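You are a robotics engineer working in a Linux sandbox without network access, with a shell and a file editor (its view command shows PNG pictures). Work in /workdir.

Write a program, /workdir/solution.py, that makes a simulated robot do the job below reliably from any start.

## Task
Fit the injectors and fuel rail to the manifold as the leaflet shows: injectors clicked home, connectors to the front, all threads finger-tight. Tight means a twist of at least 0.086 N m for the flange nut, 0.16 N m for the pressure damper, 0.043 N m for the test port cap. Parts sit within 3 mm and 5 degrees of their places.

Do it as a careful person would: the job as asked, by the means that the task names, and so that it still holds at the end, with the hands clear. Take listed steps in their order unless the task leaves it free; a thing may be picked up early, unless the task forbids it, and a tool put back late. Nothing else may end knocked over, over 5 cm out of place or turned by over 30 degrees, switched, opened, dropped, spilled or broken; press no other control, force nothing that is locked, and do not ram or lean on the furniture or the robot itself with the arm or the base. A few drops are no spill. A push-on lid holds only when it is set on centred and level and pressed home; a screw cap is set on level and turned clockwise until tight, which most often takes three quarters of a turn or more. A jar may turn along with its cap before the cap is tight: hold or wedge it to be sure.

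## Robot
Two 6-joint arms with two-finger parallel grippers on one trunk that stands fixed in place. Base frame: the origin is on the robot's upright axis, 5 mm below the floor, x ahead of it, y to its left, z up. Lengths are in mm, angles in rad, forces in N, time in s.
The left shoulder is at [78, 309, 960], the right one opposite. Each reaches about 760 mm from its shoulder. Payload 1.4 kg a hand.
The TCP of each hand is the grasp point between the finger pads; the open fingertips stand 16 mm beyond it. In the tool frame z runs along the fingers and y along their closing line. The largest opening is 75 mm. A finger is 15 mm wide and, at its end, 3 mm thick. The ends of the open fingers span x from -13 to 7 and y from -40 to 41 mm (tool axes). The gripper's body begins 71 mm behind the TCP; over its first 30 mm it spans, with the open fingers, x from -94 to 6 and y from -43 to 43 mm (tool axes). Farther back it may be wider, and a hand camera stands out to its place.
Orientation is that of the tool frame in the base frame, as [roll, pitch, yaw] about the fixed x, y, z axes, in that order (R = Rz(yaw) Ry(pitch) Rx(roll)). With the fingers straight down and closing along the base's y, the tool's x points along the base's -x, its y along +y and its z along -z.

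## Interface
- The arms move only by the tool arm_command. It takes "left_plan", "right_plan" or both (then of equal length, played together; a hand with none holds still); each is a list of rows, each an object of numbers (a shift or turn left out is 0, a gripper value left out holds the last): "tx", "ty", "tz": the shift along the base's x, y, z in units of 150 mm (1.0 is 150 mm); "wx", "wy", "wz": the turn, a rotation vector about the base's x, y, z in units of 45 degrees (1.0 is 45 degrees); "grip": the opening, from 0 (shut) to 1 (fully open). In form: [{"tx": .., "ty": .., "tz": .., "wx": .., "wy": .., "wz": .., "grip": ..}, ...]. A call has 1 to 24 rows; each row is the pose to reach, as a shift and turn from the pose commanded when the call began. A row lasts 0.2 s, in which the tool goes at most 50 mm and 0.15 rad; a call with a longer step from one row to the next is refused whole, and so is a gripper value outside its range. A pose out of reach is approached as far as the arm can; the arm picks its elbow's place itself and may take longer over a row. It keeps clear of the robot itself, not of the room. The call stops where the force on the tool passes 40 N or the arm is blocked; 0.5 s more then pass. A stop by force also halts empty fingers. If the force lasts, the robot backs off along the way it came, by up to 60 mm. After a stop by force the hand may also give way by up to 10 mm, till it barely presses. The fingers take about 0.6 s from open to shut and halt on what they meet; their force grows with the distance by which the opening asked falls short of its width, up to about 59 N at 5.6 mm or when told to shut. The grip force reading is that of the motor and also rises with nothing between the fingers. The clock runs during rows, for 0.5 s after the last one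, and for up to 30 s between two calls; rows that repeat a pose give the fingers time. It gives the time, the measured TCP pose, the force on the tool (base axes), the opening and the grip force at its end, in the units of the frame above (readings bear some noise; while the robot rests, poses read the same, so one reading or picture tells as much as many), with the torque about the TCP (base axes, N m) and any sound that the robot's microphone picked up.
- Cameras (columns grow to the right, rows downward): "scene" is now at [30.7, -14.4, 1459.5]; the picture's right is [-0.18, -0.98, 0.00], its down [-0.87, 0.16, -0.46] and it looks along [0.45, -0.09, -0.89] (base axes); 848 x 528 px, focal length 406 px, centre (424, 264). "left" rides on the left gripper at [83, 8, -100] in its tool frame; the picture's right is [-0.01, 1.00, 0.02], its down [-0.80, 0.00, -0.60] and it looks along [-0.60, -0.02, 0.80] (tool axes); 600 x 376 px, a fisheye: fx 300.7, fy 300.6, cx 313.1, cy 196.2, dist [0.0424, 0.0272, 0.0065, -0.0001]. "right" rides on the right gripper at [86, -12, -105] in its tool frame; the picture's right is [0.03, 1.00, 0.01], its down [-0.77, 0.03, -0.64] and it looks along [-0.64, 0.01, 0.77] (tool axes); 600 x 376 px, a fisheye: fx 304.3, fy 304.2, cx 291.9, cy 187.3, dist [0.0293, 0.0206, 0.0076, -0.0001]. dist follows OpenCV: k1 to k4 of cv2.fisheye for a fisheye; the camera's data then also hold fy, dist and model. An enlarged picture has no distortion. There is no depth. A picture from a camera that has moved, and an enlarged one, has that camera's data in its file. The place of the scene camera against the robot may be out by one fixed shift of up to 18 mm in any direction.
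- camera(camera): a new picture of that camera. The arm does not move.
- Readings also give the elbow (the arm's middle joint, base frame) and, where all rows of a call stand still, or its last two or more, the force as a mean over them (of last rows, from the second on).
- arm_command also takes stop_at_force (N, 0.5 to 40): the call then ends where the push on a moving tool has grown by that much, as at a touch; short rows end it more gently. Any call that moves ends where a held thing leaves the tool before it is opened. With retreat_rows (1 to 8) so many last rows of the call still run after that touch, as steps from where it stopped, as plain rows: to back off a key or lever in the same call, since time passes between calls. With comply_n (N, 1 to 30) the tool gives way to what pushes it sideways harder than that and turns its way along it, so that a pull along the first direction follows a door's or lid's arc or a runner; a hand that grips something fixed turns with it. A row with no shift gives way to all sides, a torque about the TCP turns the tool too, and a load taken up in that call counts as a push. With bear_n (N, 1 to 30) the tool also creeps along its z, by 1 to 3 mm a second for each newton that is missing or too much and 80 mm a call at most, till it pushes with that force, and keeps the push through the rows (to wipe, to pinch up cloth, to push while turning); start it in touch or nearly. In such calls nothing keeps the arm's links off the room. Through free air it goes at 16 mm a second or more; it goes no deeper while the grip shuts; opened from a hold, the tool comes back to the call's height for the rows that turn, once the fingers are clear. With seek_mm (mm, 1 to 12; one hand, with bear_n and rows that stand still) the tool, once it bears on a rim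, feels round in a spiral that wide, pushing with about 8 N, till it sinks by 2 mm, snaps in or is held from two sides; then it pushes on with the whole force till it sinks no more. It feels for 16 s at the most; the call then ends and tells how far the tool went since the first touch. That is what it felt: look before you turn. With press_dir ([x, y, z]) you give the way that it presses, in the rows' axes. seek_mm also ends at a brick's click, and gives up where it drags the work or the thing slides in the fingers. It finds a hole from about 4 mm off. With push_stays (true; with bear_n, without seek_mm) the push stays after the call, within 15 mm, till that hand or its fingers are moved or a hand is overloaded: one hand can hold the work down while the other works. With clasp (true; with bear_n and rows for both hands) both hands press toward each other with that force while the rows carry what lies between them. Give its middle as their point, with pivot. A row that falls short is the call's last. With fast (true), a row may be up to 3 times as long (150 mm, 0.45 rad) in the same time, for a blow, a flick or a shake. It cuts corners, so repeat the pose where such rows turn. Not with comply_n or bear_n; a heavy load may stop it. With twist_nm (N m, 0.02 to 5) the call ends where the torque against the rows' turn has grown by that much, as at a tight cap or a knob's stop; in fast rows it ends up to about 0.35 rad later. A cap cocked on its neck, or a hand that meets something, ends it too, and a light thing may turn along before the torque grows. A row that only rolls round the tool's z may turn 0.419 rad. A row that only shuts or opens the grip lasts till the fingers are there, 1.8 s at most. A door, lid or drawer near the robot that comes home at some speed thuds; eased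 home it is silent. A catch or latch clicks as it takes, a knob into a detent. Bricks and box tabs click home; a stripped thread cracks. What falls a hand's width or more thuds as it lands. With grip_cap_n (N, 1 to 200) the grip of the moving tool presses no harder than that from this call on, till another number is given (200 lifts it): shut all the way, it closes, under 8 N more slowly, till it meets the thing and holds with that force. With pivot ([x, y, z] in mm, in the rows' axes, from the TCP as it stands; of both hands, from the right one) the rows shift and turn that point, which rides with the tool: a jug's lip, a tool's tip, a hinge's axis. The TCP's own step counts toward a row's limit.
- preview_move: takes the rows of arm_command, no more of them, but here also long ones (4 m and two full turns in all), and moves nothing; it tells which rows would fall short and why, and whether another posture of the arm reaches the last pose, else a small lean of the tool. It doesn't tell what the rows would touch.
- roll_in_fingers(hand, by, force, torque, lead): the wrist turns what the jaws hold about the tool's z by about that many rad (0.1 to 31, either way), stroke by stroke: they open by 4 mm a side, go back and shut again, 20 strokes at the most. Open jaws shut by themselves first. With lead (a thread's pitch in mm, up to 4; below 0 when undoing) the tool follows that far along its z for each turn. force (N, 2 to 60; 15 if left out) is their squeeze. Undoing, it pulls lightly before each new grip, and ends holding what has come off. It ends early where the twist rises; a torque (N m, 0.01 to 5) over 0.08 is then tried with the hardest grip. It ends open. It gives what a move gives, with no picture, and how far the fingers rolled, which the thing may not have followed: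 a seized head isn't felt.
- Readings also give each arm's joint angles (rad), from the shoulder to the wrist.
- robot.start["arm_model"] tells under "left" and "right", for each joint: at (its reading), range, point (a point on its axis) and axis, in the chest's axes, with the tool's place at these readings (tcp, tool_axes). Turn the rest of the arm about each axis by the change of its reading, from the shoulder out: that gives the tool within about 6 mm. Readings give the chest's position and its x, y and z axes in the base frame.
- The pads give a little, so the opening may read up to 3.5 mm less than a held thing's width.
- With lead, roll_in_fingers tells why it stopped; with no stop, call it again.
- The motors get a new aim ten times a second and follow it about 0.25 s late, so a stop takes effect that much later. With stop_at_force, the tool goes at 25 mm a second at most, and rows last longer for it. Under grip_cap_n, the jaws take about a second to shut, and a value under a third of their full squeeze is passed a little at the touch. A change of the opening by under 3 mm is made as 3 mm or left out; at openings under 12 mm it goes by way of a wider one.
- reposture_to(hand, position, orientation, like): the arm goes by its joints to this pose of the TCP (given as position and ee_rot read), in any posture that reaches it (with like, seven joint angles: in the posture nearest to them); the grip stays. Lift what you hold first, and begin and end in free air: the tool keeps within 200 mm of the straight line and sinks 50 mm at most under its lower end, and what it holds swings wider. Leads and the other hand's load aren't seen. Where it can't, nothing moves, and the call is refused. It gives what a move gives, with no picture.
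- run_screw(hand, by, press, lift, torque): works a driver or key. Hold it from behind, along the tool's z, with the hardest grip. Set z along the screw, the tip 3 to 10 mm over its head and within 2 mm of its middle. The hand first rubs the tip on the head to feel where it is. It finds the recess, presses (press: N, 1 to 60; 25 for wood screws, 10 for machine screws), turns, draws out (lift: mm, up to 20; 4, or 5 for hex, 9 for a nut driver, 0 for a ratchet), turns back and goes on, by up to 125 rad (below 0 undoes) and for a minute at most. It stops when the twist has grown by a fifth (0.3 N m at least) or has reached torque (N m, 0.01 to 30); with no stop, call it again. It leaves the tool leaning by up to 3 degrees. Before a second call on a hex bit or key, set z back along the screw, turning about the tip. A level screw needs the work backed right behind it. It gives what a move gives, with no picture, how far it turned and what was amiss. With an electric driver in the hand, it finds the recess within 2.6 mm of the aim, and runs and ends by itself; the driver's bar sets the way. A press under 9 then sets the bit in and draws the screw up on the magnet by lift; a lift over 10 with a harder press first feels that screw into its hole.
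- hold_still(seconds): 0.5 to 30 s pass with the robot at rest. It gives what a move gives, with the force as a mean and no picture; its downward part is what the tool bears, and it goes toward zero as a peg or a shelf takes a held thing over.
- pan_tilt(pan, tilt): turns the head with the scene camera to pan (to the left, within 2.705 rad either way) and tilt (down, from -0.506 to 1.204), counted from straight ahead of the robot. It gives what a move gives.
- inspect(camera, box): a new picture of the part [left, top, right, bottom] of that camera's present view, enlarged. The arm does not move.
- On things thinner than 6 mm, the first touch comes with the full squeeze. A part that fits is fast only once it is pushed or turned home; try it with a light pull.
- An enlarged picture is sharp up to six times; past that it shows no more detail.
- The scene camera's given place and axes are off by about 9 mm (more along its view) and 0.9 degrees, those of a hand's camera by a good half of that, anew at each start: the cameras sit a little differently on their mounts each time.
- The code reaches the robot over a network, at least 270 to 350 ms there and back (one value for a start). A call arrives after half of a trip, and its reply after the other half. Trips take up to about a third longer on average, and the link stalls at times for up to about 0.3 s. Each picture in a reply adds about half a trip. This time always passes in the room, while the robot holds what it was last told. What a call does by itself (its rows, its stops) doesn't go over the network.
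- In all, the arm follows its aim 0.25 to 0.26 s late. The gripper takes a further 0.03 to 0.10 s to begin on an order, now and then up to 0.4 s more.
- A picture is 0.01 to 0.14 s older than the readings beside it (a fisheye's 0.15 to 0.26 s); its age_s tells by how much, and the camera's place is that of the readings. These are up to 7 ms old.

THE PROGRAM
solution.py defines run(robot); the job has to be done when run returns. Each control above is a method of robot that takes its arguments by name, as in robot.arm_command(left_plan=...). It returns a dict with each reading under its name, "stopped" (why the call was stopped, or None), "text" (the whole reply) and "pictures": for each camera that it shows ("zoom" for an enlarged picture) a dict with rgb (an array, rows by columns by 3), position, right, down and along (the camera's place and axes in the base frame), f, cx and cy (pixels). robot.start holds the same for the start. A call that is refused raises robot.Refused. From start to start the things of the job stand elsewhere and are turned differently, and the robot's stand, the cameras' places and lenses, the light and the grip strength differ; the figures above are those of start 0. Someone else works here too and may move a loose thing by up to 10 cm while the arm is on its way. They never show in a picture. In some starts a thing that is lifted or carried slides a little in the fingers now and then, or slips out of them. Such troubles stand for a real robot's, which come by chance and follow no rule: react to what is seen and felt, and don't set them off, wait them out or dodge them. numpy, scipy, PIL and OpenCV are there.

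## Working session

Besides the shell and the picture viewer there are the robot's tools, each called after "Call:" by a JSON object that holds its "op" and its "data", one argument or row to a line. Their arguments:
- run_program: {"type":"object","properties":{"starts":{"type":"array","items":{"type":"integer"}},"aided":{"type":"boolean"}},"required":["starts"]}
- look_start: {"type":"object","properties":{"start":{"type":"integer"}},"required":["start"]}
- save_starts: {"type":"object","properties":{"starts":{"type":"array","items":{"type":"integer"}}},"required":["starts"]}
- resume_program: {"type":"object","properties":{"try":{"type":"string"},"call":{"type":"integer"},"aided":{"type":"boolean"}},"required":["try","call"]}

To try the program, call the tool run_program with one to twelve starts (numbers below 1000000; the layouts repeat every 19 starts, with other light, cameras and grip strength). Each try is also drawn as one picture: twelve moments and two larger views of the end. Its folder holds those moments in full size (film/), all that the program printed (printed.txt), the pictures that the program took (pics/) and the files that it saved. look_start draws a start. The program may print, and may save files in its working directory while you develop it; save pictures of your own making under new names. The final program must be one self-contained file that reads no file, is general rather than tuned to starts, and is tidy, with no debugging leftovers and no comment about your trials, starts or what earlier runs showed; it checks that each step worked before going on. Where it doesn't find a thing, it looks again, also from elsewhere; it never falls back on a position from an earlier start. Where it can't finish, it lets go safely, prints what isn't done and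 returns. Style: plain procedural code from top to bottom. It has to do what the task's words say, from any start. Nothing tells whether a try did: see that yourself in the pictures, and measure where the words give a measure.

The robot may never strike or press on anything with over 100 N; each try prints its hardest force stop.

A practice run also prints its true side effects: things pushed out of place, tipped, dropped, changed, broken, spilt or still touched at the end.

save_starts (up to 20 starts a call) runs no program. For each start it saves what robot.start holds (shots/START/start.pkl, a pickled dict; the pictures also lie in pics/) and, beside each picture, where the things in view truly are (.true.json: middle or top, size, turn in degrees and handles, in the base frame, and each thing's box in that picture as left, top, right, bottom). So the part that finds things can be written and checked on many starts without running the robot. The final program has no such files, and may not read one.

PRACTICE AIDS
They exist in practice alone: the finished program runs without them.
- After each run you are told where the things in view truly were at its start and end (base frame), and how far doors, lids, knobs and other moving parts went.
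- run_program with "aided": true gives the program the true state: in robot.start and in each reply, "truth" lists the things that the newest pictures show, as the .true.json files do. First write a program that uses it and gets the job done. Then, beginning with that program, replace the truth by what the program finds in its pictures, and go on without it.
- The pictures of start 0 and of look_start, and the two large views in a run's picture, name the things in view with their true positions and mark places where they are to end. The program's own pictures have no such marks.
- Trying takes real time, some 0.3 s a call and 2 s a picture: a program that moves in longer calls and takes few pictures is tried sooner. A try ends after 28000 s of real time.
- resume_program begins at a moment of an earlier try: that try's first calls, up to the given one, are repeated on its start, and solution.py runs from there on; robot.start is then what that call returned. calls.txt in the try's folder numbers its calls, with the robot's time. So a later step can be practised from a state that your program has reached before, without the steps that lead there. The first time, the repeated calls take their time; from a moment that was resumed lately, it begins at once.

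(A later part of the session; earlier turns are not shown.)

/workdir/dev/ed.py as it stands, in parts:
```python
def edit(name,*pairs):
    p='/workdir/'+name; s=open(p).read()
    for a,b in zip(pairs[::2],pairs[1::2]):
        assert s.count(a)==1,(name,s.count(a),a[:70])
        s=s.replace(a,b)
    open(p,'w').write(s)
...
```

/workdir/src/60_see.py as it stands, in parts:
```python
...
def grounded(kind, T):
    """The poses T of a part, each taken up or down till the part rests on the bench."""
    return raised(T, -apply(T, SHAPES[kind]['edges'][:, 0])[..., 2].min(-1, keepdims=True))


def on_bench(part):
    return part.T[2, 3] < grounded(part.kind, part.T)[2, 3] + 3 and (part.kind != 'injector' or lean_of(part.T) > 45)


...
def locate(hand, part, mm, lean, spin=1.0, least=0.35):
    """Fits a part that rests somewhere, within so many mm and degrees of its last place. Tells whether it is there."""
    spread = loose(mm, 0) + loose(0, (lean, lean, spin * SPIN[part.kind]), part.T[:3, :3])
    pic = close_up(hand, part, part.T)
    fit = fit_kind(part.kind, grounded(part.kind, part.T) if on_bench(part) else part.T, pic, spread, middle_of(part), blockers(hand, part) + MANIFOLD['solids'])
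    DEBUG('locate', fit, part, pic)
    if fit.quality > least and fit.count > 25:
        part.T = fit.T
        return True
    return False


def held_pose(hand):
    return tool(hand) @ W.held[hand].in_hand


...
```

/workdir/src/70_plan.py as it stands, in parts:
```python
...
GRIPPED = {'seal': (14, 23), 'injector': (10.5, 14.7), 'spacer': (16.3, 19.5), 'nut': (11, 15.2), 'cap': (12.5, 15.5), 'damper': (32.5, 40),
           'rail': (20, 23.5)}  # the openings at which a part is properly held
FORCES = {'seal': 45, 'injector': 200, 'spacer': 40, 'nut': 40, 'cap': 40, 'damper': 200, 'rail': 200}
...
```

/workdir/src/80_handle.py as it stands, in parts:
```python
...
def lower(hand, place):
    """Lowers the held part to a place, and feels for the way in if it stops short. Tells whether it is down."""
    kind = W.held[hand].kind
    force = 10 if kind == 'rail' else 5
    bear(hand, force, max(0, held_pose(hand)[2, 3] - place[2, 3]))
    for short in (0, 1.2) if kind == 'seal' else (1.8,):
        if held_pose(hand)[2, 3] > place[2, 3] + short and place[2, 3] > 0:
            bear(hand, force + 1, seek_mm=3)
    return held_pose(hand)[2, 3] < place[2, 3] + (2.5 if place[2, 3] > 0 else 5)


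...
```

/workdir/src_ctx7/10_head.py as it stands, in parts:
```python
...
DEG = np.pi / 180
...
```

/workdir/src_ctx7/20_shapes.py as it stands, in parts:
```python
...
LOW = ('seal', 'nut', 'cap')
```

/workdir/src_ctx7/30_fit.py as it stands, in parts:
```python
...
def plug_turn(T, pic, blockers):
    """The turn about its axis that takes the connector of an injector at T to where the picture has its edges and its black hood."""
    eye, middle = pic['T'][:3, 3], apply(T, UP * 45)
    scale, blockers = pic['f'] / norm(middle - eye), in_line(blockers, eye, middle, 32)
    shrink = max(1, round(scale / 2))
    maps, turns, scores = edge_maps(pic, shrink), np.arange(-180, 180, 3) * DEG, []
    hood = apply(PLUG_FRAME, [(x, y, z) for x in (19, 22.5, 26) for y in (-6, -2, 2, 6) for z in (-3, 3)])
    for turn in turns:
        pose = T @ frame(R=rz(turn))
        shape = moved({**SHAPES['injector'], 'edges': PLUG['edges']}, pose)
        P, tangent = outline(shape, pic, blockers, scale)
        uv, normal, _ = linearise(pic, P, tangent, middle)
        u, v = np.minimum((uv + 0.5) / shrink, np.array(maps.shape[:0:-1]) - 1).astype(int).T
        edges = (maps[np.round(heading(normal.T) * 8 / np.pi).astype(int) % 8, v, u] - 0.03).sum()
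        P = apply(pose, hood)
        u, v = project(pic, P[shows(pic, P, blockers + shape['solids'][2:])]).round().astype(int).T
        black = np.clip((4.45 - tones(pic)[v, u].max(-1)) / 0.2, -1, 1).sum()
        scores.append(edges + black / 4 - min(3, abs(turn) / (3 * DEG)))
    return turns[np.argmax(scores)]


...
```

```bash
cd /workdir && cat src/40_arm.py src/50_move.py
```

```text
# ---------------------------------------------------------------- the arms and their calibration

JOINT_RANGE = np.array([[-2.583, 3.019], [-1.536, 2.059], [0.035, 3.054], [-1.536, 1.536], [0.035, 3.107], [-2.059, 2.059]])
MID_JOINTS = np.array([0, 0.7, 1.2, 1.2, 1.57, 0])
FOREARM = np.hypot(60, 245)
STIFFNESS = np.array([150e3, 350e3, 250e3, 15e3, 13e3, 10e3])  # N mm to the radian
PLAY = 0.14 * DEG  # how far the arm trails the motor of its first joint, either way

# The state that the pictures teach: the bench's pose in the base frame, the scene camera's mount, and for each arm its joints'
# offsets, slopes and sag, a drift of the tool that is forgotten as the arm moves on, its camera's and its own mount, and how far
# it overreaches when it is stretched out.
BLOCK = {'left': slice(10, 48), 'right': slice(48, 86)}
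DRIFT = np.r_[0.6, 0.6, 0.6, 0.13 * DEG, 0.13 * DEG, 0.13 * DEG]
ARM_MEAN = np.r_[np.zeros(12), np.array([0, 0.2, 1.5, 3, 3, 2]) * DEG / 1000, np.zeros(20)]
ARM_SPREAD = np.r_[np.array([0.6, 0.7, 0.7, 2.5, 2, 2]) * DEG, np.ones(6) * 0.2 * DEG, np.array([0, 0.7, 1, 2, 2, 2]) * DEG / 1000,
                   DRIFT, 5, 5, 9, np.ones(3) * 0.4 * DEG, 9, 4, 4, np.ones(3) * 0.35 * DEG, 4, 6]
STATE_SPREAD = np.r_[40, 40, 25, 5 * DEG, 7, 7, 12, np.ones(3) * 0.7 * DEG, ARM_SPREAD, ARM_SPREAD]


def shoulder(hand):
    return np.array([60, 300 * SIDE[hand], 960.0])


def forward(hand, q):
    """The tool's frame in the base frame, and the lever of the hand's weight about each joint."""
    s, q = SIDE[hand], np.transpose(q)
    links = [(rz(-s * q[0]), (0, 0, -s), (20, 0, 0)), (ry(q[1]), (0, 1, 0), (0, 0, 264)), (ry(q[2]), (0, 1, 0), (-60, 0, 245)),
             (ry(q[3]), (0, 1, 0), (0, 0, 73.6)), (rx(s * (np.pi / 2 - q[4])), (-s, 0, 0), (0, 0, 0)), (rz(-s * q[5]), (0, 0, -s), (44, 0, 166.7))]
    p, R, points, axes = shoulder(hand), np.eye(3), [], []
    for turn, axis, link in links:
        points.append(p)
        axes.append(R @ axis)
        R = R @ turn
        p = p + R @ link
    weight = p + R @ [-30, 0, -80]
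    return frame(p, R), np.stack([-np.cross(axis, weight - point)[..., 2] for axis, point in zip(axes, points)], -1)


def inverse(hand, T):
    """The joint angles for tool frames in the base frame; toward those that are too far off, the arm is stretched out."""
    s = SIDE[hand]
    x, y, z = np.moveaxis(apply(T, (-44, 0, -166.7)) - shoulder(hand), -1, 0)
    swing = np.arctan2(y, x)
    ahead, left = (np.cos(a)[..., None] * T[..., 0, :3] + np.sin(a)[..., None] * T[..., 1, :3] for a in (swing, swing + np.pi / 2))
    pitch = np.arctan2(ahead[..., 2], T[..., 2, 2]) % (2 * np.pi)
    out, up = np.hypot(x, y) - 20 - 73.6 * np.sin(pitch), z - 73.6 * np.cos(pitch)
    bend = np.clip((out ** 2 + up ** 2 - 264 ** 2 - FOREARM ** 2) / (2 * 264 * FOREARM), -1, 0.99)
    lift = np.arctan2(out, up) - np.arctan2(FOREARM * np.sqrt(1 - bend ** 2), 264 + FOREARM * bend)
    elbow = np.arccos(bend) + np.arctan2(60, 245)
    return np.stack([-s * swing, lift, elbow, pitch - lift - elbow, np.pi / 2 + s * np.arcsin(np.clip(left[..., 2], -1, 1)),
                     -s * np.arctan2(left[..., 0], left[..., 1])], -1)


def joints(hand):
    """The joint readings, the first of them as finely as the pose tells it."""
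    q = np.delete(np.array(W.reading[hand + '_joint angles'], float), 2)
    wrist = apply(read_pose(hand), (-44, 0, -166.7)) - shoulder(hand)
    return np.r_[q[0] + wrap(-SIDE[hand] * heading(wrist) - q[0], np.pi), q[1:]]


def read_pose(hand):
    return frame(W.reading[hand + '_position'], Rotation.from_euler('xyz', W.reading[hand + '_ee_rot']).as_matrix())


def opening(hand):
    return W.reading[hand + '_gripper_width']


def push(hand):
    return np.array(W.reading[hand + '_ft_force'])


def drift_of(hand):
    return np.arange(len(W.x))[BLOCK[hand]][18:24]


def bench(x=None):
    x = W.x if x is None else x
    return frame(x[:3], rz(x[3]))


def footing(hand, x):
    """The base frame as an arm has it, in the bench frame."""
    return inv(bench(x)) @ twist(x[BLOCK[hand]][30:36], shoulder(hand))


def joint_errors(hand, q, x):
    offset, slope, sag = x[BLOCK[hand]][:18].reshape(3, 6)
    return offset + slope * (q - MID_JOINTS) + sag * forward(hand, q)[1]


def stretched(q):
    return np.clip((0.85 - q[..., 2]) / 0.35, 0, 1.1)


def overreach(hand, swing, x):
    """How much farther than it should an arm reaches with its elbow straight, and which way."""
    return x[BLOCK[hand]][36] + x[BLOCK[hand]][37] * (swing - 0.5), rz(-SIDE[hand] * swing) @ [1, 0, 0.15]


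def tool_at(hand, q, x):
    """Where the tool truly is at the joint readings q, under the state x."""
    amount, way = overreach(hand, q[..., 0], x)
    return footing(hand, x) @ frame((stretched(q) * amount)[..., None] * way) @ forward(hand, q + joint_errors(hand, q, x))[0] @ twist(x[BLOCK[hand]][18:24])


def tool(hand, x=None):
    """Where the tool truly is now; the pose reads finer than the joints do."""
    q = joints(hand)
    return tool_at(hand, q + np.eye(6)[0] * W.slack[hand], W.x if x is None else x) @ inv(forward(hand, q)[0]) @ read_pose(hand)


def rough_joints(hand, T):
    """About the joint readings for each of the poses T."""
    T = inv(footing(hand, W.x)) @ T
    amount, way = overreach(hand, inverse(hand, T)[..., 0], W.x)
    return inverse(hand, frame(np.maximum(0, -amount)[..., None] * way) @ T) - joint_errors(hand, MID_JOINTS, W.x)


def joints_for(hand, T):
    """The joint readings at which the tool is truly at T."""
    q = rough_joints(hand, T)
    for _ in range(3):
        here, *near = tool_at(hand, q + 1e-5 * np.eye(7, 6, -1), W.x)
        step = np.linalg.solve(np.array([gap(here, pose) for pose in near]).T / 1e-5, gap(here, T))
        q = q + step / max(1, 10 * abs(step).max(), -step[2] / max(q[2] - 0.35, 1e-6))
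    return q


def mount(hand, x=None):
    return W.mounts[hand] @ twist((W.x if x is None else x)[BLOCK[hand]][24:30])


def eye(camera, x=None):
    x = W.x if x is None else x
    return inv(bench(x)) @ W.head @ twist(x[4:10]) if camera == 'scene' else tool(camera, x) @ mount(camera, x)


def stated_pose(pic):
    return frame(pic['position'], Rotation.from_matrix(np.c_[pic['right'], pic['down'], pic['along']]).as_matrix())


def command(name, **arguments):
    """Calls the robot, keeps its readings and forgets as much of each tool's drift as its move calls for."""
    before = {hand: joints(hand) for hand in SIDE}
    pushed = {hand: push(hand) for hand in SIDE}
    try:
        W.reading = {**W.reading, **getattr(W.robot, name)(**arguments)}
    except W.robot.Refused as refusal:
        raise Trouble(f'the robot refused a call: {refusal}')
    for hand in SIDE:
        if W.held[hand] and 'snap' in W.reading['text']:
            W.held[hand].clicked = True
        W.slack[hand] = np.clip(W.slack[hand] - joints(hand)[0] + before[hand][0], -PLAY, PLAY)
        if hand + '_plan' in arguments or arguments.get('hand') == hand:
            far = np.exp(-norm(joints(hand) - before[hand]) / 0.8)
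            load = norm(push(hand) - pushed[hand])
            kept = 0.75 * far
            drift = drift_of(hand)
            W.x[drift] *= far
            W.P[drift] *= kept
            W.P[:, drift] *= kept
            W.P[drift, drift] += ((1 - kept ** 2) * (1 + 3 * stretched(joints(hand))) + (load / 6) ** 2) * DRIFT ** 2
    return W.reading


def snap(camera, point=None, span=0):
    """A picture, enlarged to span mm around point if one is given."""
    if point is None:
        pic = command('camera', camera=camera)['pictures'][camera]
    else:
        lens, T = W.lenses[camera], eye(camera)
        size = np.array(lens['rgb'].shape[1::-1])
        half = np.clip(lens['f'] * span / norm(point - T[:3, 3]), 60, size[1]) / 2 * np.array([size[0] / size[1] if camera == 'scene' else 1, 1])
        middle = np.clip(project({**lens, 'T': T}, point)[0], half, size - half)
        pic = command('inspect', camera=camera, box=[int(v) for v in np.r_[middle - half, middle + half]])['pictures']['zoom']
    if camera in SIDE:  # a joint may have crept since the last move
        T = stated_pose(pic) @ inv(W.mounts[camera])
        W.reading[camera + '_position'], W.reading[camera + '_ee_rot'] = T[:3, 3], Rotation.from_matrix(T[:3, :3]).as_euler('xyz')
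    return {**pic, 'T': eye(camera)}


def learn(where, shape, pic, pivot, blockers, least=0.3):
    """Updates the state from a picture of a shape; where(x) is the camera's pose in the shape's frame under the state x."""
    seen_from = where(W.x)
    steps = np.diag(STATE_SPREAD * 1e-4 + 1e-12)
    J = np.array([untwist(seen_from @ inv(where(W.x + step)), pivot) / step.sum() for step in steps]).T
    S = J @ W.P @ J.T + loose(0.1, 0.02) ** 2
    fit = search(shape, np.eye(4), [{**pic, 'T': seen_from}], np.linalg.cholesky(S), pivot, blockers)
    good = fit.quality > least and fit.count > 60 and norm(fit.x) < 7
    DEBUG('learn', fit, pivot, good)
    if good:
        gain = W.P @ J.T @ inv(S)
        for _ in range(3):
            W.x = W.x + gain @ untwist(fit.T @ where(W.x) @ inv(seen_from), pivot)
        W.P = W.P - gain @ (S - fit.spread) @ gain.T
    return good


def own_hand(hand):
    """The solids of a hand, which hide things from its camera."""
    solids = finger_shape(opening(hand) - 1)['solids'] + finger_shape(opening(hand) + 2)['solids'] + [PALM]
    return moved({'edges': np.zeros((0, 4, 3)), 'solids': solids}, tool(hand))['solids']


# ---------------------------------------------------------------- room to move

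# Upright prisms with round corners: middle x and y, half lengths of the inner rectangle, radius of the corners, top.
FIXED = np.array([(39, 0, 70, 195, 0, 14), (20, 0, 38, 172, 0, 25), (97.1, 0, 5.1, 161, 0, 70), (97.1, 0, 3, 159, 0, 72.8)]
                 + [(18.7, 245, 90, 18.3, 0, 23.5), (18.7, 245, 105, 8, 0, 5), (-106, -10, 20, 83, 0, 5)] + [(-106, y, 19, 7, 0, 40) for y in (-71, 51)]
                 + [row for y in BOSSES for row in [(0, y, 0, 0, 15, BOSS_TOP), (68, y, 24, 0, 18, 67), (45, y, 0, 0, 18, 55)]]
                 + [row for x, y in STUDS for row in [(x, y, 0, 0, 10.5, POST_TOP), (x, y, 0, 0, 4, STUD_TOP)]])
# Upright posts that cover a part: a point of the part, a radius, and how far the top is over that point.
POSTS = {kind: [(0, 0, height / 2, radius, height / 2)] for kind, (radius, height) in SIZES.items()}
POSTS['injector'] = [(0, 0, 8, 8, 5), (0, 0, 26, 10.6, 10.6), (0, 0, 42, 10.6, 10.6), (0, 0, 56, 7, 7), (0, 0, 66, 7, 7), (18, 0, 45, 9, 8)]
POSTS['rail'] = ([(0, y, 24.5, 12, 10) for y in range(-150, 151, 12)] + [(x, y, 31, 13, 3) for x in (22, 38) for y in (-88, 88)]
                 + [(0, -136, 40, 7, 6.5), (0, 130, 40, 4, 6), (0, 168, 24.5, 8, 8), (0, 182, 24.5, 7, 5)])


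def obstacles(without=(), also=()):
    rows = []
    for part in W.parts + list(also):
        if part.T is not None and not any(part is other for other in without):
            for *point, radius, over in POSTS[part.kind]:
                x, y, z = apply(part.T, point)
                if part.T[2, 2] < 0.9 and part.kind != 'injector':
                    radius, over = np.hypot(radius, over), radius
                rows.append((x, y, 0, 0, radius, z + over))
    return np.r_[FIXED, np.reshape(rows, (-1, 6))]


def hand_points(width):
    """Points on a hand, in the tool's frame, each with the room that it is to be given."""
    points = []
    for z in [16, 12, 8, 3, -3, -10, -18, -26, -34, -42, -50, -58, -66]:
        back, outer = np.interp(z, [-50, -42, -30, -12, 16], [-93, -65, -46, -30, -5]), np.interp(z, [-55, -12, 16], [24, 6.6, 2])
        for x in np.linspace(back, 7, 3 + int((16 - z) / 9)):
            points += [(x, s * (width / 2 + y), z, max(0, 5 - z) / 15) for s in (-1, 1) for y in (0, outer)]
    points += [(x, y, -73, 6) for x in np.linspace(-92, 4, 8) for y in np.linspace(-1, 1, 7) * max(41, width / 2 + 22)]
    points += [(x, y, -88, 8) for x in (-90, -44, 2) for y in (-39, 0, 39)] + [(-86, 0, -104, 22)]
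    points += [(-44, 0, z, 34) for z in range(-105, -190, -20)]
    points += [(x, 0, -122, 11) for x in range(-10, 75, 12)] + [(84, y, -122, 19) for y in (-11, 11)]
    return np.array(points)


# Balls that cover the motors at the wrist, in the frame of the link that bears them.
WRIST = np.array([(x, y, z, 25) for x in (-78, -52) for y in (-14, 14) for z in (-14, 14)]
                 + [(x, y, z, 27) for x in (-14, 14) for y in (-22, 22) for z in (-90, -58, -20)], float)


def wrist_frame(hand, T):
    """The frame of the wrist's link for each of the tool's frames T."""
    middle = apply(T, (-44, 0, -166.7))
    swing = heading((middle - apply(inv(bench()), shoulder(hand))).T).T
    return frame(middle, rz(swing) @ ry(np.arctan2(np.cos(swing) * T[..., 0, 2] + np.sin(swing) * T[..., 1, 2], T[..., 2, 2])))


def clearance(points, T, things):
    """How much more room than they need the points have, up to 20 mm, when carried by each of the frames T."""
    P = apply(T, points[:, :3]).astype(np.float32)
    x, y, z = np.moveaxis(apply(bench().astype(np.float32), P), -1, 0).reshape(3, -1)
    trunk = np.maximum(np.maximum(x - 184, z - 905), abs(y) - 470)
    x, y, z = np.moveaxis(apply(inv(W.leaflet).astype(np.float32), P), -1, 0).reshape(3, -1)
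    leaflet = np.maximum(np.maximum(0.5 * z - 0.87 * x, z - 262), abs(y) - 210) - 5
    x, y, z = np.moveaxis(P, -1, 0).reshape(3, -1)
    room = np.minimum(z, np.minimum(trunk, leaflet))
    reach = np.resize(points[:, 3].astype(np.float32) + 20, len(x))
    for mx, my, hx, hy, radius, top in things if len(x) else []:
        if abs(np.clip(mx, x.min(), x.max()) - mx) < hx + radius + 60 and abs(np.clip(my, y.min(), y.max()) - my) < hy + radius + 60:
            i = np.flatnonzero((abs(x - np.float32(mx)) - reach < hx + radius) & (abs(y - np.float32(my)) - reach < hy + radius))
            dx, dy, above = abs(x[i] - mx) - hx, abs(y[i] - my) - hy, z[i] - top
            aside = np.where((dx > 0) & (dy > 0), np.hypot(dx, dy), np.maximum(dx, dy)) - radius
            room[i] = np.minimum(room[i], np.where((aside > 0) & (above > 0), np.hypot(aside, above), np.maximum(aside, above)))
    return np.minimum((room.reshape(P.shape[:-1]) - points[:, 3]).min(-1), 20)


def room_for(hand, points, T, things):
    return np.minimum(clearance(points, T, things), clearance(WRIST, wrist_frame(hand, T), things))


def strain(hand, T):
    """How awkward each of the poses T is for an arm: 0 is easy, infinite is out of reach."""
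    q = rough_joints(hand, T)
    spare = np.minimum(q - JOINT_RANGE[:, 0], JOINT_RANGE[:, 1] - q) - [0.1, 0.1, 0.45, 0.06, 0.3, 0.06]
    cost = (np.maximum(0, 1 - spare / 0.4) ** 2).sum(-1) + 0.3 * (q[..., 4] - np.pi / 2) ** 2
    return np.where(np.all(spare > 0, axis=-1), cost, np.inf)


# ---------------------------------------------------------------- moving

DOWN = np.diag([-1.0, 1, -1])
PAD = np.array([2.5, 0, 12])  # the point between the fingertips that a part is held at
LIFTS = np.r_[-120:-10:20, -8, 0, 8, 20:110:20, 130:290:30]


def row(step, width=None):
    values = dict(zip(['tx', 'ty', 'tz', 'wx', 'wy', 'wz'], map(float, np.r_[step[:3] / 150, step[3:] / (np.pi / 4)])))
    return values if width is None else {**values, 'grip': float(np.clip(width / 75, 0, 1))}


def follow(hand, path, aim=None, **options):
    """Takes a hand through a list of joint readings, from where it is or from the aim that it has. Tells whether nothing stopped it."""
    poses = [read_pose(hand) if aim is None else forward(hand, aim)[0]] + [forward(hand, q)[0] for q in path]
    for k in range(0, len(path), 24):
        rows = [row(gap(poses[k], T)) for T in poses[k + 1:k + 25]]
        if command('arm_command', **{hand + '_plan': rows}, **options)['stopped']:
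            return False
    return True


def glide(hand, T, within=2.0):
    """Takes a hand straight to T, and goes after what it falls short by. Tells whether it got there."""
    most = max(norm(push(hand)) + 8, 16)
    for attempt in range(4):
        q, short = joints_for(hand, T), gap(tool(hand), T)
        if attempt and max(norm(short[:3]), 100 * norm(short[3:]) - 1) < within + 0.15 * attempt:
            break
        swing = q[0] - W.slack[hand] - joints(hand)[0]
        q[0] += np.sign(swing) * PLAY if abs(swing) > PLAY / 3 else -W.slack[hand]
        step = gap(read_pose(hand), forward(hand, q)[0])
        rows = int(np.clip(np.ceil(max(norm(step[:3]) / 15, norm(step[3:]) / 0.12)), 1, 24))
        stopped = command('arm_command', **{hand + '_plan': [row(step * k / rows) for k in range(1, rows + 1)]})['stopped']
        DEBUG('glide', hand, T)
        if stopped or norm(push(hand)) > most:
            return False
    return norm(gap(tool(hand), T)[:3]) < within + 3


def carried_points(hand, width):
    points = hand_points(width)
    if W.held[hand]:
        corners = apply(W.held[hand].in_hand, SHAPES[W.held[hand].kind]['edges'][::9, 0])
        points = np.r_[points, np.c_[corners, np.zeros(len(corners))]]
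    return points


def rows_apart(A, B):
    """How many rows it takes from each of the frames A to those in B."""
    turn = np.arccos(np.clip(((A * B)[:, :3, :3].sum((1, 2)) - 1) / 2, -1, 1))
    return np.maximum(norm((A - B)[:, :3, 3], axis=1) / 42, turn / 0.135) + 1e-6


def ways_between(hand, q0, q1):
    """Joint readings that swing a tool round its shoulder from q0 to q1, by stage and by how much it is lifted."""
    share = (1 - np.cos(np.linspace(0, np.pi, 8 + int(14 * norm((q1 - q0) * (2, 2, 1, 1, 1, 1)))))) / 2
    T = forward(hand, q0 + share[:, None] * (q1 - q0))[0]
    x, y, z = (T[[0, -1], :3, 3] - shoulder(hand)).T
    out, swing, up = (a + share * (b - a) for a, b in (np.hypot(x, y), np.arctan2(y, x), z))
    T[:, :3, 3] = shoulder(hand) + np.c_[out * np.cos(swing), out * np.sin(swing), up]
    return np.clip(inverse(hand, raised(T[:, None], LIFTS[:, None])), JOINT_RANGE[:, 0] + 0.03, JOINT_RANGE[:, 1] - 0.03)


def route(hand, q0, q1, points):
    """Joint readings, a row apart, that take the points on a hand from q0 to q1: slowly near things, and low with a part in the hand."""
    things, Q, carrying = obstacles(), ways_between(hand, q0, q1), W.held[hand] is not None
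    a, b = KDTree(np.indices(Q.shape[:2]).reshape(2, -1).T).query_pairs(1.5, output_type='ndarray').T
    Q = Q.reshape(-1, 6)
    first, last = ends = list(LIFTS).index(0) + np.array([0, len(Q) - len(LIFTS)])
    Q[ends] = q0, q1
    T = tool_at(hand, Q, W.x)
    room = room_for(hand, points, T, things)
    cost = 1 + ((20 - room) / 4) ** 2 + 100 * np.maximum(0, -room) + carrying * np.maximum(0, T[:, 2, 3]) / 15
    graph = csr_matrix((rows_apart(T[a], T[b]) * (cost[a] + cost[b]), (a, b)), shape=(len(Q), len(Q)))
    for _ in range(30):
        before, path = dijkstra(graph, False, first, True)[1], [last]
        while path[0] != first:
            path.insert(0, before[path[0]])
        q = np.concatenate([np.linspace(Q[i], Q[j], 4, endpoint=False) for i, j in zip(path, path[1:])] + [[q1]])
        poses = tool_at(hand, q, W.x)
        spare = room_for(hand, points, poses, things)
        needed = np.minimum(5, np.min(room[ends] - 1.5 + norm(poses[:, None, :3, 3] - T[ends, :3, 3], axis=2) / 20, axis=1))
        if np.all(spare >= needed):
            rows = np.r_[0, np.cumsum(rows_apart(poses[:-1], poses[1:]) / np.clip(spare[1:] / 18, 0.35, 0.6 if carrying else 1))]
            return np.transpose([np.interp(np.linspace(0, rows[-1], int(rows[-1]) + 2)[1:], rows, joint) for joint in q.T])
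        for k in np.unique(np.flatnonzero(spare < needed) // 4):
            graph[min(path[k:k + 2]), max(path[k:k + 2])] += 1e4
    raise Trouble('no free way for the arm')


def swing_to(hand, q, width=None):
    if width is not None and opening(hand) > width + 3:
        set_jaws(hand, width)
    if not follow(hand, route(hand, joints(hand), q, carried_points(hand, opening(hand)))):
        raise Trouble('the arm was stopped on its way')
    if width is not None and abs(opening(hand) - width) > 2:
        set_jaws(hand, width)


def park(hand):
    """Folds an arm away, out to its side."""
    q = inverse(hand, frame((130, 550 * SIDE[hand], 1030), rz(1.3 * SIDE[hand]) @ DOWN))
    if norm(joints(hand) - q) > 0.1:
        swing_to(hand, q)


def travel(hand, goal, width=None):
    """Takes a hand to the frame or joint readings goal, with the other arm out of the way."""
    park('left' if hand == 'right' else 'right')
    swing_to(hand, goal if goal.ndim == 1 else joints_for(hand, goal), width)


def set_jaws(hand, width, force=200):
    return command('arm_command', **{hand + '_plan': [row(np.zeros(6), width)]}, grip_cap_n=force)
```

```bash
cd /workdir && cp -r src src_ctx8 && cat dev/ed.py && cat dev/dbg_run.py && cat dev/lib.py && cat dev/x_drop.py && cat dev/drops.sh
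```

```text
def edit(name,*pairs):
    p='/workdir/'+name; s=open(p).read()
    for a,b in zip(pairs[::2],pairs[1::2]):
        assert s.count(a)==1,(name,s.count(a),a[:70])
        s=s.replace(a,b)
    open(p,'w').write(s)
def setdef(name,fn,text):
    import re
    p='/workdir/'+name; s=open(p).read()
    m=re.search(r'^def '+fn+r'\(.*?\n\n\n',s,re.S|re.M); assert m,fn
    open(p,'w').write(s[:m.start()]+(text.strip('\n')+'\n\n\n' if text else '')+s[m.end():])


real_run, real_ready = run, get_ready
def get_ready(robot):
    if RESUME:
        restore(robot, RESUME); return
    D.M = true_bench(robot.start['truth']) if 'truth' in robot.start else None
    real_ready(Counting(robot)); show_state(D.M)
    say('HANDS', W.hands)
    for part in W.parts: say(part.kind, *([part.T[:3, 3], round(lean_of(part.T)), 'yaw', round(heading(part.T[:3, 0]) / DEG), truth_of(part)] if part.T is not None else ['MISSING']))
    checkpoint('00')
class Enough(Exception): pass
real_DEBUG = DEBUG
def DEBUG(what, *a):
    if what != 'done': return real_DEBUG(what, *a)
    checkpoint(f'{a[0]:02d}')
    if a[0] >= LAST: raise Enough()
real_insist = insist
def insist(step, *a):
    if step is park: return real_insist(step, *a)
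    if RESUME and step is not fetch_early and [g is a[1] for _, g in JOB].index(True) < FIRST or step is fetch_early and FIRST > 4: return None
    if len(D.troubles) > MOST_TROUBLES: raise Trouble('too many troubles for a test')
    return real_insist(step, *a)
def run(robot):
    import traceback
    try: real_run(robot)
    except Enough: pass
    except Exception as e: say('FAILED', repr(e), [f'{f.name}:{f.lineno}' for f in traceback.extract_tb(e.__traceback__)][1:])
    try:
        pic = snap('scene', np.array([0, 0, 90.]), 280); cv2.imwrite('s_end.jpg', np.clip(pic['rgb'][:, :, ::-1] * 1.4, 0, 255).astype(np.uint8))
        for part in W.parts:
            if part.home: say('END', part.kind, part.T[:3, 3], truth_of(part))
    except Exception as e: say('no end picture', repr(e))
    checkpoint('end'); say('RESULT home', sum(p.home for p in W.parts), 'real', round(time.time() - D.t0), 'cpu', round(time.process_time()), 'robot', W.reading['time'], 'troubles', len(D.troubles))
RESUME, FIRST, LAST, MOST_TROUBLES = None, 0, 99, 12
import os; os.environ["OFFLINE"]="1"
import glob,json
for f in sorted(glob.glob('/workdir/src/[1-8]*.py'))+['/workdir/dev/dbg.py']: exec(compile(open(f).read(),f,'exec'))
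import sys; sys.path.insert(0,'/workdir/dev')
from mont import mont
def loadpic(path):
    c=json.load(open(path[:-4]+'.json')); c['rgb']=cv2.imread(path)[:,:,::-1].copy(); c['T']=stated_pose(c); return c
def drawn(pic,shape,solids=(),gain=1.4,spacing=5,im=None,col=(0,255,0)):
    if im is None: im=np.ascontiguousarray(np.clip(pic['rgb'][:,:,::-1]*float(gain),0,255).astype(np.uint8))
    P=outline(shape,pic,solids,spacing)[0]
    if len(P):
        for u,v in project(pic,P): im[int(round(v)),int(round(u))]=col
    return im
def survey_data(n):
    restore(SimpleNamespace(start=None),f'/workdir/data/cal{n}.pkl')
    d=pickle.load(open(f'/workdir/data/survey{n}.pkl','rb'))
    for p in d['pics']: p['rgb']=cv2.imdecode(p.pop('jpg'),1)
    return d
def pics_of(run):
    """call number -> picture path"""
    fs=sorted([f for f in glob.glob(f'/workdir/runs/{run}/pics/*.png') if not os.path.basename(f).startswith('000_')],key=lambda f:int(os.path.basename(f).split('_')[0]))
    cs=[int(l.split()[0]) for l in open(f'/workdir/runs/{run}/calls.txt') if l.split()[3] in ('camera','inspect','pan_tilt')]
    return dict(zip(cs,fs))
def fat(p): p=dict(p); p['rgb']=cv2.imdecode(p.pop('jpg'),1); return p
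def drop_data(run,n):
    restore(SimpleNamespace(start=None),f'/workdir/runs/{run}/ck_d{n:02d}.pkl')
    d=pickle.load(open(f'/workdir/runs/{run}/drop{n:02d}.pkl','rb'))
    d['before'],d['after']=fat(d['before']),fat(d['after']); d['pics']=[(fat(p),own) for p,own in d['pics']]
    d['true']=[(apply(inv(D.M),t['centre']),t) for t in d['new'] if KINDS.get(t['name'])==d['kind']]
    return d
X = SimpleNamespace(armed=False, n=0, last=None)
real_swing = swing_to
def slim(pic): return {**{k: v for k, v in pic.items() if isinstance(k, str) and k not in ('tones', 'rgb')}, 'jpg': cv2.imencode('.jpg', pic['rgb'], [cv2.IMWRITE_JPEG_QUALITY, 95])[1]}
def true_list(kind):
    return [(apply(inv(D.M), t['centre']), t) for t in D.truth if KINDS.get(t['name']) == kind]
def swing_to(hand, q, width=None):
    part = W.held[hand]
    if not (X.armed and part and part.carry.final): return real_swing(hand, q, width)
    X.armed = False
    path = route(hand, joints(hand), q, carried_points(hand, opening(hand)))
    k = int(X.rnd.integers(min(3, len(path) - 1), len(path))); w = opening(hand) + 8
    if k > 18: follow(hand, path[:k - 10]); path = path[k - 10:]; k = 10
    start = read_pose(hand)
    command('arm_command', **{hand + '_plan': [row(gap(start, forward(hand, p)[0]), w if i >= k else None) for i, p in enumerate(path[:k + 2])]})
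    set_jaws(hand, 0, 10); X.last = part; X.at = apply(tool(hand), PAD); X.k = f'{k}/{len(path)}'
    raise Trouble('forced drop')
def overview():
    for hand in SIDE: park(hand)
    snap('scene'); truth = D.truth
    return snap('scene', np.array([-20, 0, 20.0]), 400), truth
def drop_once(kind, goal):
    """True if the part was dropped"""
    X.last = None
    for _ in range(3):
        try:
            free_hands(); look_for(kind, goal)
            if missing(kind): say('XLOST', kind); return False
            before, t0 = overview(); X.armed = True
            fit_part(kind, goal)
        except Trouble as e: DEBUG('trouble', e)
        if X.last is not None: break
    X.armed = False
    if X.last is None: say('XSTUCK', kind); return False
    free_hands(); X.n += 1
    after, t1 = overview(); old = [t['centre'] for t in t0]
    new = [t for t in t1 if min(norm(np.subtract(t['centre'], c)) for c in old) > 4]
    pics = []
    for t in new:
        p = apply(inv(D.M), t['centre'])
        say('XDROP', X.n, kind, X.k, 'at', X.at.round(), '->', t['name'], p.round(), 'tilt', t.get('tilt'), 'yaw', round(wrap(t['yaw'] - heading(D.M[:3, 0]) / DEG, 360)), 'foot', round(t['foot_top_z'][0] - D.M[2, 3]))
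        if KINDS.get(t['name']) == kind and p[2] > -5 and (t['foot_top_z'][0] - D.M[2, 3] > 2 or kind == 'rail'):
            for h in W.hands:
                try:
                    if face(p + X.rnd.normal(size=(20, 3)) * 4, [h]): pics.append(({**slim(snap(h) if kind == 'rail' else snap(h, p, 70 + SIZES[kind][1]))}, own_hand(h)))
                except Trouble: pass
    if not new: say('XDROP', X.n, kind, X.k, 'at', X.at.round(), '-> unseen')
    pickle.dump(dict(kind=kind, before=slim(before), after=slim(after), new=new, pics=pics), open(f'drop{X.n:02d}.pkl', 'wb')); checkpoint(f'd{X.n:02d}')
    return True
def tries(step, *a):
    for _ in range(3):
        try: free_hands(); return step(*a)
        except Trouble as e:
            DEBUG('trouble', e)
            if 'to be found' in str(e): break
    say('XFAIL', step.__name__, a[0] if isinstance(a[0], str) else '')
def forget(): W.parts = [p for p in W.parts if p.T is not None]
def real_run(robot):
    get_ready(robot); X.rnd = np.random.default_rng(int(abs(W.x[0]) * 100))
    for k, (kind, goal) in enumerate(JOB[:11]):
        if k == 4:
            for part in W.parts:
                if part.kind not in ('seal', 'injector', 'rail'): tries(fetch_early, part, dict(JOB)[part.kind])
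        if k in (7, 9): drop_once(kind, goal)
        tries(fit_part, kind, goal); forget(); checkpoint(f'{k + 1:02d}')
    for kind, goal in JOB[:11:-1]:
        for _ in range(2):
            if time.time() - D.t0 < DEADLINE - 900 and not drop_once(kind, goal): break
        tries(look_for, kind, goal)
        if missing(kind): say('XLOST', kind)
        forget()
    rail = [p for p in W.parts if p.kind == 'rail'][0]; rail.home = False
    let_go(bring([rail], frame(RAIL_STAND)).hand, frame(RAIL_STAND)); checkpoint('back')
    drop_once(*JOB[10])
for d in runs/$1_*; do n=${d##*start}; grep -E "XDROP|XLOST|XSTUCK|XFAIL" $d/log.txt | sed -E "s/ +/ /g; s/\[ /[/g; s/([0-9])\.([] ])/\1\2/g; s/XDROP //; s/(orange|rail|test port|pressure|flange|fuel) (injector|spacer|cap|damper|nut|rail) \[/\2 [/; s/ [0-9]+\/[0-9]+ at//; s/^/$n /"; done
```

```bash
cd /workdir && cat dev/dbg.py; cat tr.sh lg.sh
```

```text
# ---------------------------------------------------------------- development only
import pickle, time, os
np.set_printoptions(precision=2, suppress=True, linewidth=200)
D = SimpleNamespace(seen={}, n=0, calls=0, pics=[], t0=time.time())
VERBOSE, DEADLINE = False, 2700
def deg(x): return np.r_[x[:3], np.degrees(x[3:])]
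def overlay(name, pic, shape, solids=()):
    im = np.ascontiguousarray(np.clip(pic['rgb'][:, :, ::-1] * 1.4, 0, 255).astype(np.uint8))
    P = outline(shape, pic, solids, 5)[0]
    if len(P):
        for u, v in project(pic, P): im[int(round(v)), int(round(u))] = (0, 255, 0)
    D.n += 1
    cv2.imwrite(f'o{D.n:03d}_{name}.jpg', im, [cv2.IMWRITE_JPEG_QUALITY, 92])
def truth_of(part, T=None):
    """nearest true thing of that kind, in my bench frame corrected by the true one"""
    if getattr(D, 'M', None) is None: return ''
    T = part.T if T is None else T
    ts = [(apply(inv(D.M), t['centre']), t) for t in getattr(D, 'truth', []) if KINDS.get(t['name']) == part.kind]
    if not ts: return ''
    p, t = min(ts, key=lambda e: norm(e[0] - middle_of(part, T)))
    return f"TRUE {p[:2]} foot {t['foot_top_z'][0] - D.M[2, 3]:.0f} yaw {wrap(t['yaw'] - heading(D.M[:3, 0]) / DEG, 360):.0f}"
def DEBUG(what, fit, *a):
    if what == 'learn':
        if norm(fit.x) > 4.5 or not a[1] or VERBOSE: print(f'  [{D.calls}] learn q={fit.quality:.2f} n={fit.count} |x|={norm(fit.x):.1f}', deg(untwist(fit.T, a[0])), 'sd', np.sqrt(np.diag(fit.spread))[:3], '' if a[1] else 'REJECTED')
    elif what == 'locate':
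        overlay('locate_' + a[0].kind, a[1], moved(SHAPES[a[0].kind], fit.T))
        print(f'  [{D.calls}] locate {a[0].kind} o{D.n} q={fit.quality:.2f} n={fit.count}', deg(gap(a[0].T, fit.T)), fit.T[:3, 3])
    elif what == 'held':
        hand = [h for h in SIDE if W.held[h] is a[0]][0]
        overlay('held_' + a[0].kind, a[1], moved(a[2], fit.T))
        print(f'  [{D.calls}] held {a[0].kind} o{D.n} q={a[3][0].quality:.2f}/{a[3][1].quality:.2f} n={fit.count}', deg(gap(a[0].in_hand, inv(tool(hand)) @ fit.T)), 'w', opening(hand), 'SLID' if fit is a[3][1] else '')
    elif what == 'identify':
        if fit.score > 0.3:
            if not os.environ.get('OFFLINE'): overlay('identify_' + fit.kind, a[0], moved(SHAPES[fit.kind], fit.T))
            print(f'  [{D.calls}] identify {fit.kind} o{D.n} score={fit.score:.2f} q={fit.quality:.2f} share={fit.share:.2f}', fit.T[:3, 3], 'axis', fit.T[:3, 2])
    elif what == 'glide':
        if norm(push(fit)) > 10: say('  glide force', push(fit), 'short', deg(gap(tool(fit), a[0])), 'q', joints(fit))
    elif what == 'feel': say('FEEL', round(a[0], 2), 'dF', round(a[1], 1), 'at', tool(fit)[:2, 3])
    elif what == 'tell': tell(fit, a[0])
    elif what == 'hover': say('hover err', deg(fit))
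    elif what == 'check': say('CHECK', fit.kind, fit.T[:3, 3], 'tilt', np.degrees(fit.T[:2, 2]), 'yaw', round(np.degrees(heading(fit.T[:3, 0])), 1), truth_of(fit))
    elif what == 'carry':
        T0, T1 = fit.part.T @ fit.grip, fit.place @ fit.grip
        say('PLAN', fit.part.kind, fit.part.T[:3, 3], '->', fit.place[:3, 3], fit.hand, f'cost {fit.cost:.2f} width {fit.width} tilts {180 - lean_of(T0):.0f} {180 - lean_of(T1):.0f} az {heading(T0[:3, 1]) / DEG - 90:.0f} {heading(T1[:3, 1]) / DEG - 90:.0f}', 'NUDGE' if fit.nudged else 'final' if fit.final else 'SHIFT' if fit.pinch else 'RELAY', 'real', round(time.time() - D.t0))
    elif what == 'trouble':
        import traceback; say('TROUBLE', fit, [f'{f.name}:{f.lineno}' for f in traceback.extract_tb(fit.__traceback__)][1:]); D.troubles.append(f'{D.calls}: {fit}')
D.troubles = []
def say(*a): print(f'[{D.calls}]', *a)
class Counting:
    def __init__(self, robot): self.robot, self.start, self.Refused = robot, robot.start, getattr(robot, 'Refused', KeyError)
    def __getattr__(self, name):
        def call(**k):
            D.calls += 1
            if time.time() - D.t0 > DEADLINE and name == 'arm_command': raise TimeoutError()
            r = getattr(self.robot, name)(**k)
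            if 'truth' in r:
                D.truth = r['truth']
                for t in D.truth: D.seen[t['name'], tuple(np.round(t['centre']))] = t
            if r.get('stopped'): say('stopped:', r['stopped'])
            extra = [l for l in r['text'].split('\n') if 'out of reach' in l or not l.startswith(('time', 'left', 'right', 'chest', 'head', 'truth', 'pictures', 'stopped', 'stops so far'))]
            extra = [l for l in extra if l.strip()]
            if extra and name not in ('camera', 'inspect'): say('  text:', ' | '.join(extra)[:400])
            return r
        return call
def checkpoint(name):
    state = {k: v for k, v in vars(W).items() if k != 'robot'}
    state['true_M'] = getattr(D, 'M', None); state['lenses'] = {c: {k: v for k, v in p.items() if isinstance(k, str) and k != 'tones'} for c, p in W.lenses.items()}
    pickle.dump((state, D.calls, D.n), open(f'ck_{name}.pkl', 'wb')); say('CHECKPOINT', name, 'real', round(time.time() - D.t0))
def restore(robot, path):
    state, D.calls, D.n = pickle.load(open(path, 'rb'))
    W.slack = {'left': 0, 'right': 0}; W.leaflet = frame((300, 0, 0)); W.fallen = False; W.lost_at = MIDDLE; vars(W).update(state); [vars(p).update({'shunned': [], 'clicked': False, **vars(p)}) for p in getattr(W, 'parts', [])]; W.robot = Counting(robot); D.M = state.get('true_M')
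    if len(W.x) == 82:
        keep = np.r_[0:46, 48:84]; x, P = np.zeros(86), np.diag(STATE_SPREAD ** 2); x[keep] = W.x; P[np.ix_(keep, keep)] = W.P; W.x, W.P = x, P
def tell(hand, label=''):
    r = W.reading; T = tool(hand)
    say(label, 'pad', apply(T, PAD), 'F', bench()[:3, :3].T @ r[hand + '_ft_force'], 'tq', np.array(r[hand + '_ft_torque']), 'w', opening(hand), 'g', r[hand + '_grip_force'],
        *(['part', (T @ W.held[hand].in_hand)[:3, 3], 'axis', np.degrees((T @ W.held[hand].in_hand)[:2, 2])] if W.held[hand] else []))
KINDS = {'injector seal': 'seal', 'rail spacer': 'spacer', 'flange nut': 'nut', 'test port cap': 'cap', 'pressure damper': 'damper', 'orange injector': 'injector', 'fuel rail': 'rail'}
def true_bench(truth):
    rail = [t for t in truth if t['name'] == 'fuel rail'][0]
    A = rz(np.radians(rail['yaw'] + 90)); O = np.array(rail['centre'], float); O[2] = rail['foot_top_z'][0] - 5
    return frame(O + A @ [86.6, -5.2, 0], A)
def true_parts(truth, M):
    parts = []
    for t in truth:
        if t['name'] in KINDS:
            kind = KINDS[t['name']]; p = apply(inv(M), t['centre']); yaw = np.radians(t['yaw']) - heading(M[:3, 0])
            T = frame((*p[:2], 0), rz(yaw + (np.pi / 6 if kind == 'nut' else 0)))
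            if kind == 'rail': T = frame(RAIL_STAND)
            if kind == 'injector':
                R = rz(yaw - np.pi / 2); T = frame(np.r_[p[:2], 4.5] - R @ [8, 0, 0], R)
            parts.append(SimpleNamespace(kind=kind, T=T, in_hand=None, home=False))
    return parts
def begin_aided(robot):
    W.robot, W.reading = Counting(robot), robot.start
    W.lenses = robot.start['pictures']; W.head = stated_pose(W.lenses['scene'])
    W.mounts = {hand: inv(read_pose(hand)) @ stated_pose(W.lenses[hand]) for hand in SIDE}
    W.held = {hand: None for hand in SIDE}; W.slack = {'left': 0, 'right': 0}
    M = D.M = true_bench(robot.start['truth'])
    W.x = np.r_[M[:3, 3], heading(M[:3, 0]), np.zeros(6), ARM_MEAN, ARM_MEAN]; W.P = np.diag(STATE_SPREAD ** 2)
    W.parts = true_parts(robot.start['truth'], M)
    for hand in SIDE: park(hand)
    learn(lambda x: eye('scene', x), MANIFOLD, snap('scene', np.array([10, 30, 30.]), 340), np.array([40, 0, 40.]), [])
    snap('scene')
    W.parts = true_parts(D.truth, M)
    for hand in SIDE: calibrate(hand)
    if VERBOSE: show_state(M)
def show_state(M=None):
    sd = np.sqrt(np.diag(W.P))
    say('bench', W.x[:3], np.degrees(W.x[3]), 'sd', sd[:3], *(['true', M[:3, 3], np.degrees(heading(M[:3, 0]))] if M is not None else []))
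    for hand in SIDE:
        b = W.x[BLOCK[hand]][:36].reshape(6, 6)
        say(hand, 'off', np.degrees(b[0]), 'slope', np.degrees(b[1]), 'sag', np.degrees(b[2]) * 1000, 'mount', deg(b[4]), 'foot', deg(b[5]), 'stretch', W.x[BLOCK[hand]][36:])


D.log = []
import builtins
def print(*a, **k):
    if os.environ.get('OFFLINE'): return builtins.print(*a, **k)
    line = ' '.join(map(str, a)); D.log.append(line + '\n'); open('log.txt', 'w').write(''.join(D.log))
    if 'FAILED' in line or 'RESULT' in line: builtins.print(line)
#!/bin/bash
# tr.sh RUNPREFIX : troubles of each start
for d in runs/$1*; do n=${d##*start}; echo "== $n (layout $((n % 19))) $(grep RESULT $d/log.txt | cut -d' ' -f3-)"; grep -E "TROUBLE|FAILED|Giving" $d/log.txt | sed -E "s/TROUBLE //; s/'//g; s/:[0-9]+//g; s/\[(fit_part|fetch_early), /[/" | uniq -f1 -c | sed -E 's/^ +1 //; s/^ +//' | cut -c1-150; done
#!/bin/bash
# lg.sh run from to [grep -v pattern]
awk -v a=$2 -v b=$3 '{ if (match($0,/\[[0-9]+\]/)) n=substr($0,RSTART+1,RLENGTH-2)+0; if (n>=a && n<=b) print }' runs/$1/log.txt | grep -v "stops so far" | grep -Ev "${4:-zzzz}" | sed -E 's/ +/ /g; s/\[ /[/g; s/ \]/]/g; s/ tq \[[^]]*\]//; s/; the commanded pose is now the measured one//; s/([0-9]\.[0-9])[0-9]+([] ])/\1\2/g' | cut -c1-190
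```

```bash
cd /workdir && python - <<'E'
exec(open('/workdir/dev/ed.py').read())
edit('src/60_see.py',"grounded(part.kind, part.T) if on_bench(part) else part.T","grounded(part.kind, part.T) if part.kind in LOW and on_bench(part) else part.T")
edit('src/70_plan.py',"'rail': (20, 23.5)","'rail': (19, 23.5)")
edit('src/80_handle.py',"    return held_pose(hand)[2, 3] < place[2, 3] + (2.5 if place[2, 3] > 0 else 5)","    return place[2, 3] == 0 or held_pose(hand)[2, 3] < place[2, 3] + 2.5")
edit('src/30_fit.py',"        scores.append(edges + black / 4 - min(3, abs(turn) / (3 * DEG)))","        scores.append(edges + black / 4 - min(3, abs(turn) / (3 * DEG)) + 10 * min(0, P[:, 2].min() + 3))")
E
./fin.sh
```

```text
1898 solution.py
```

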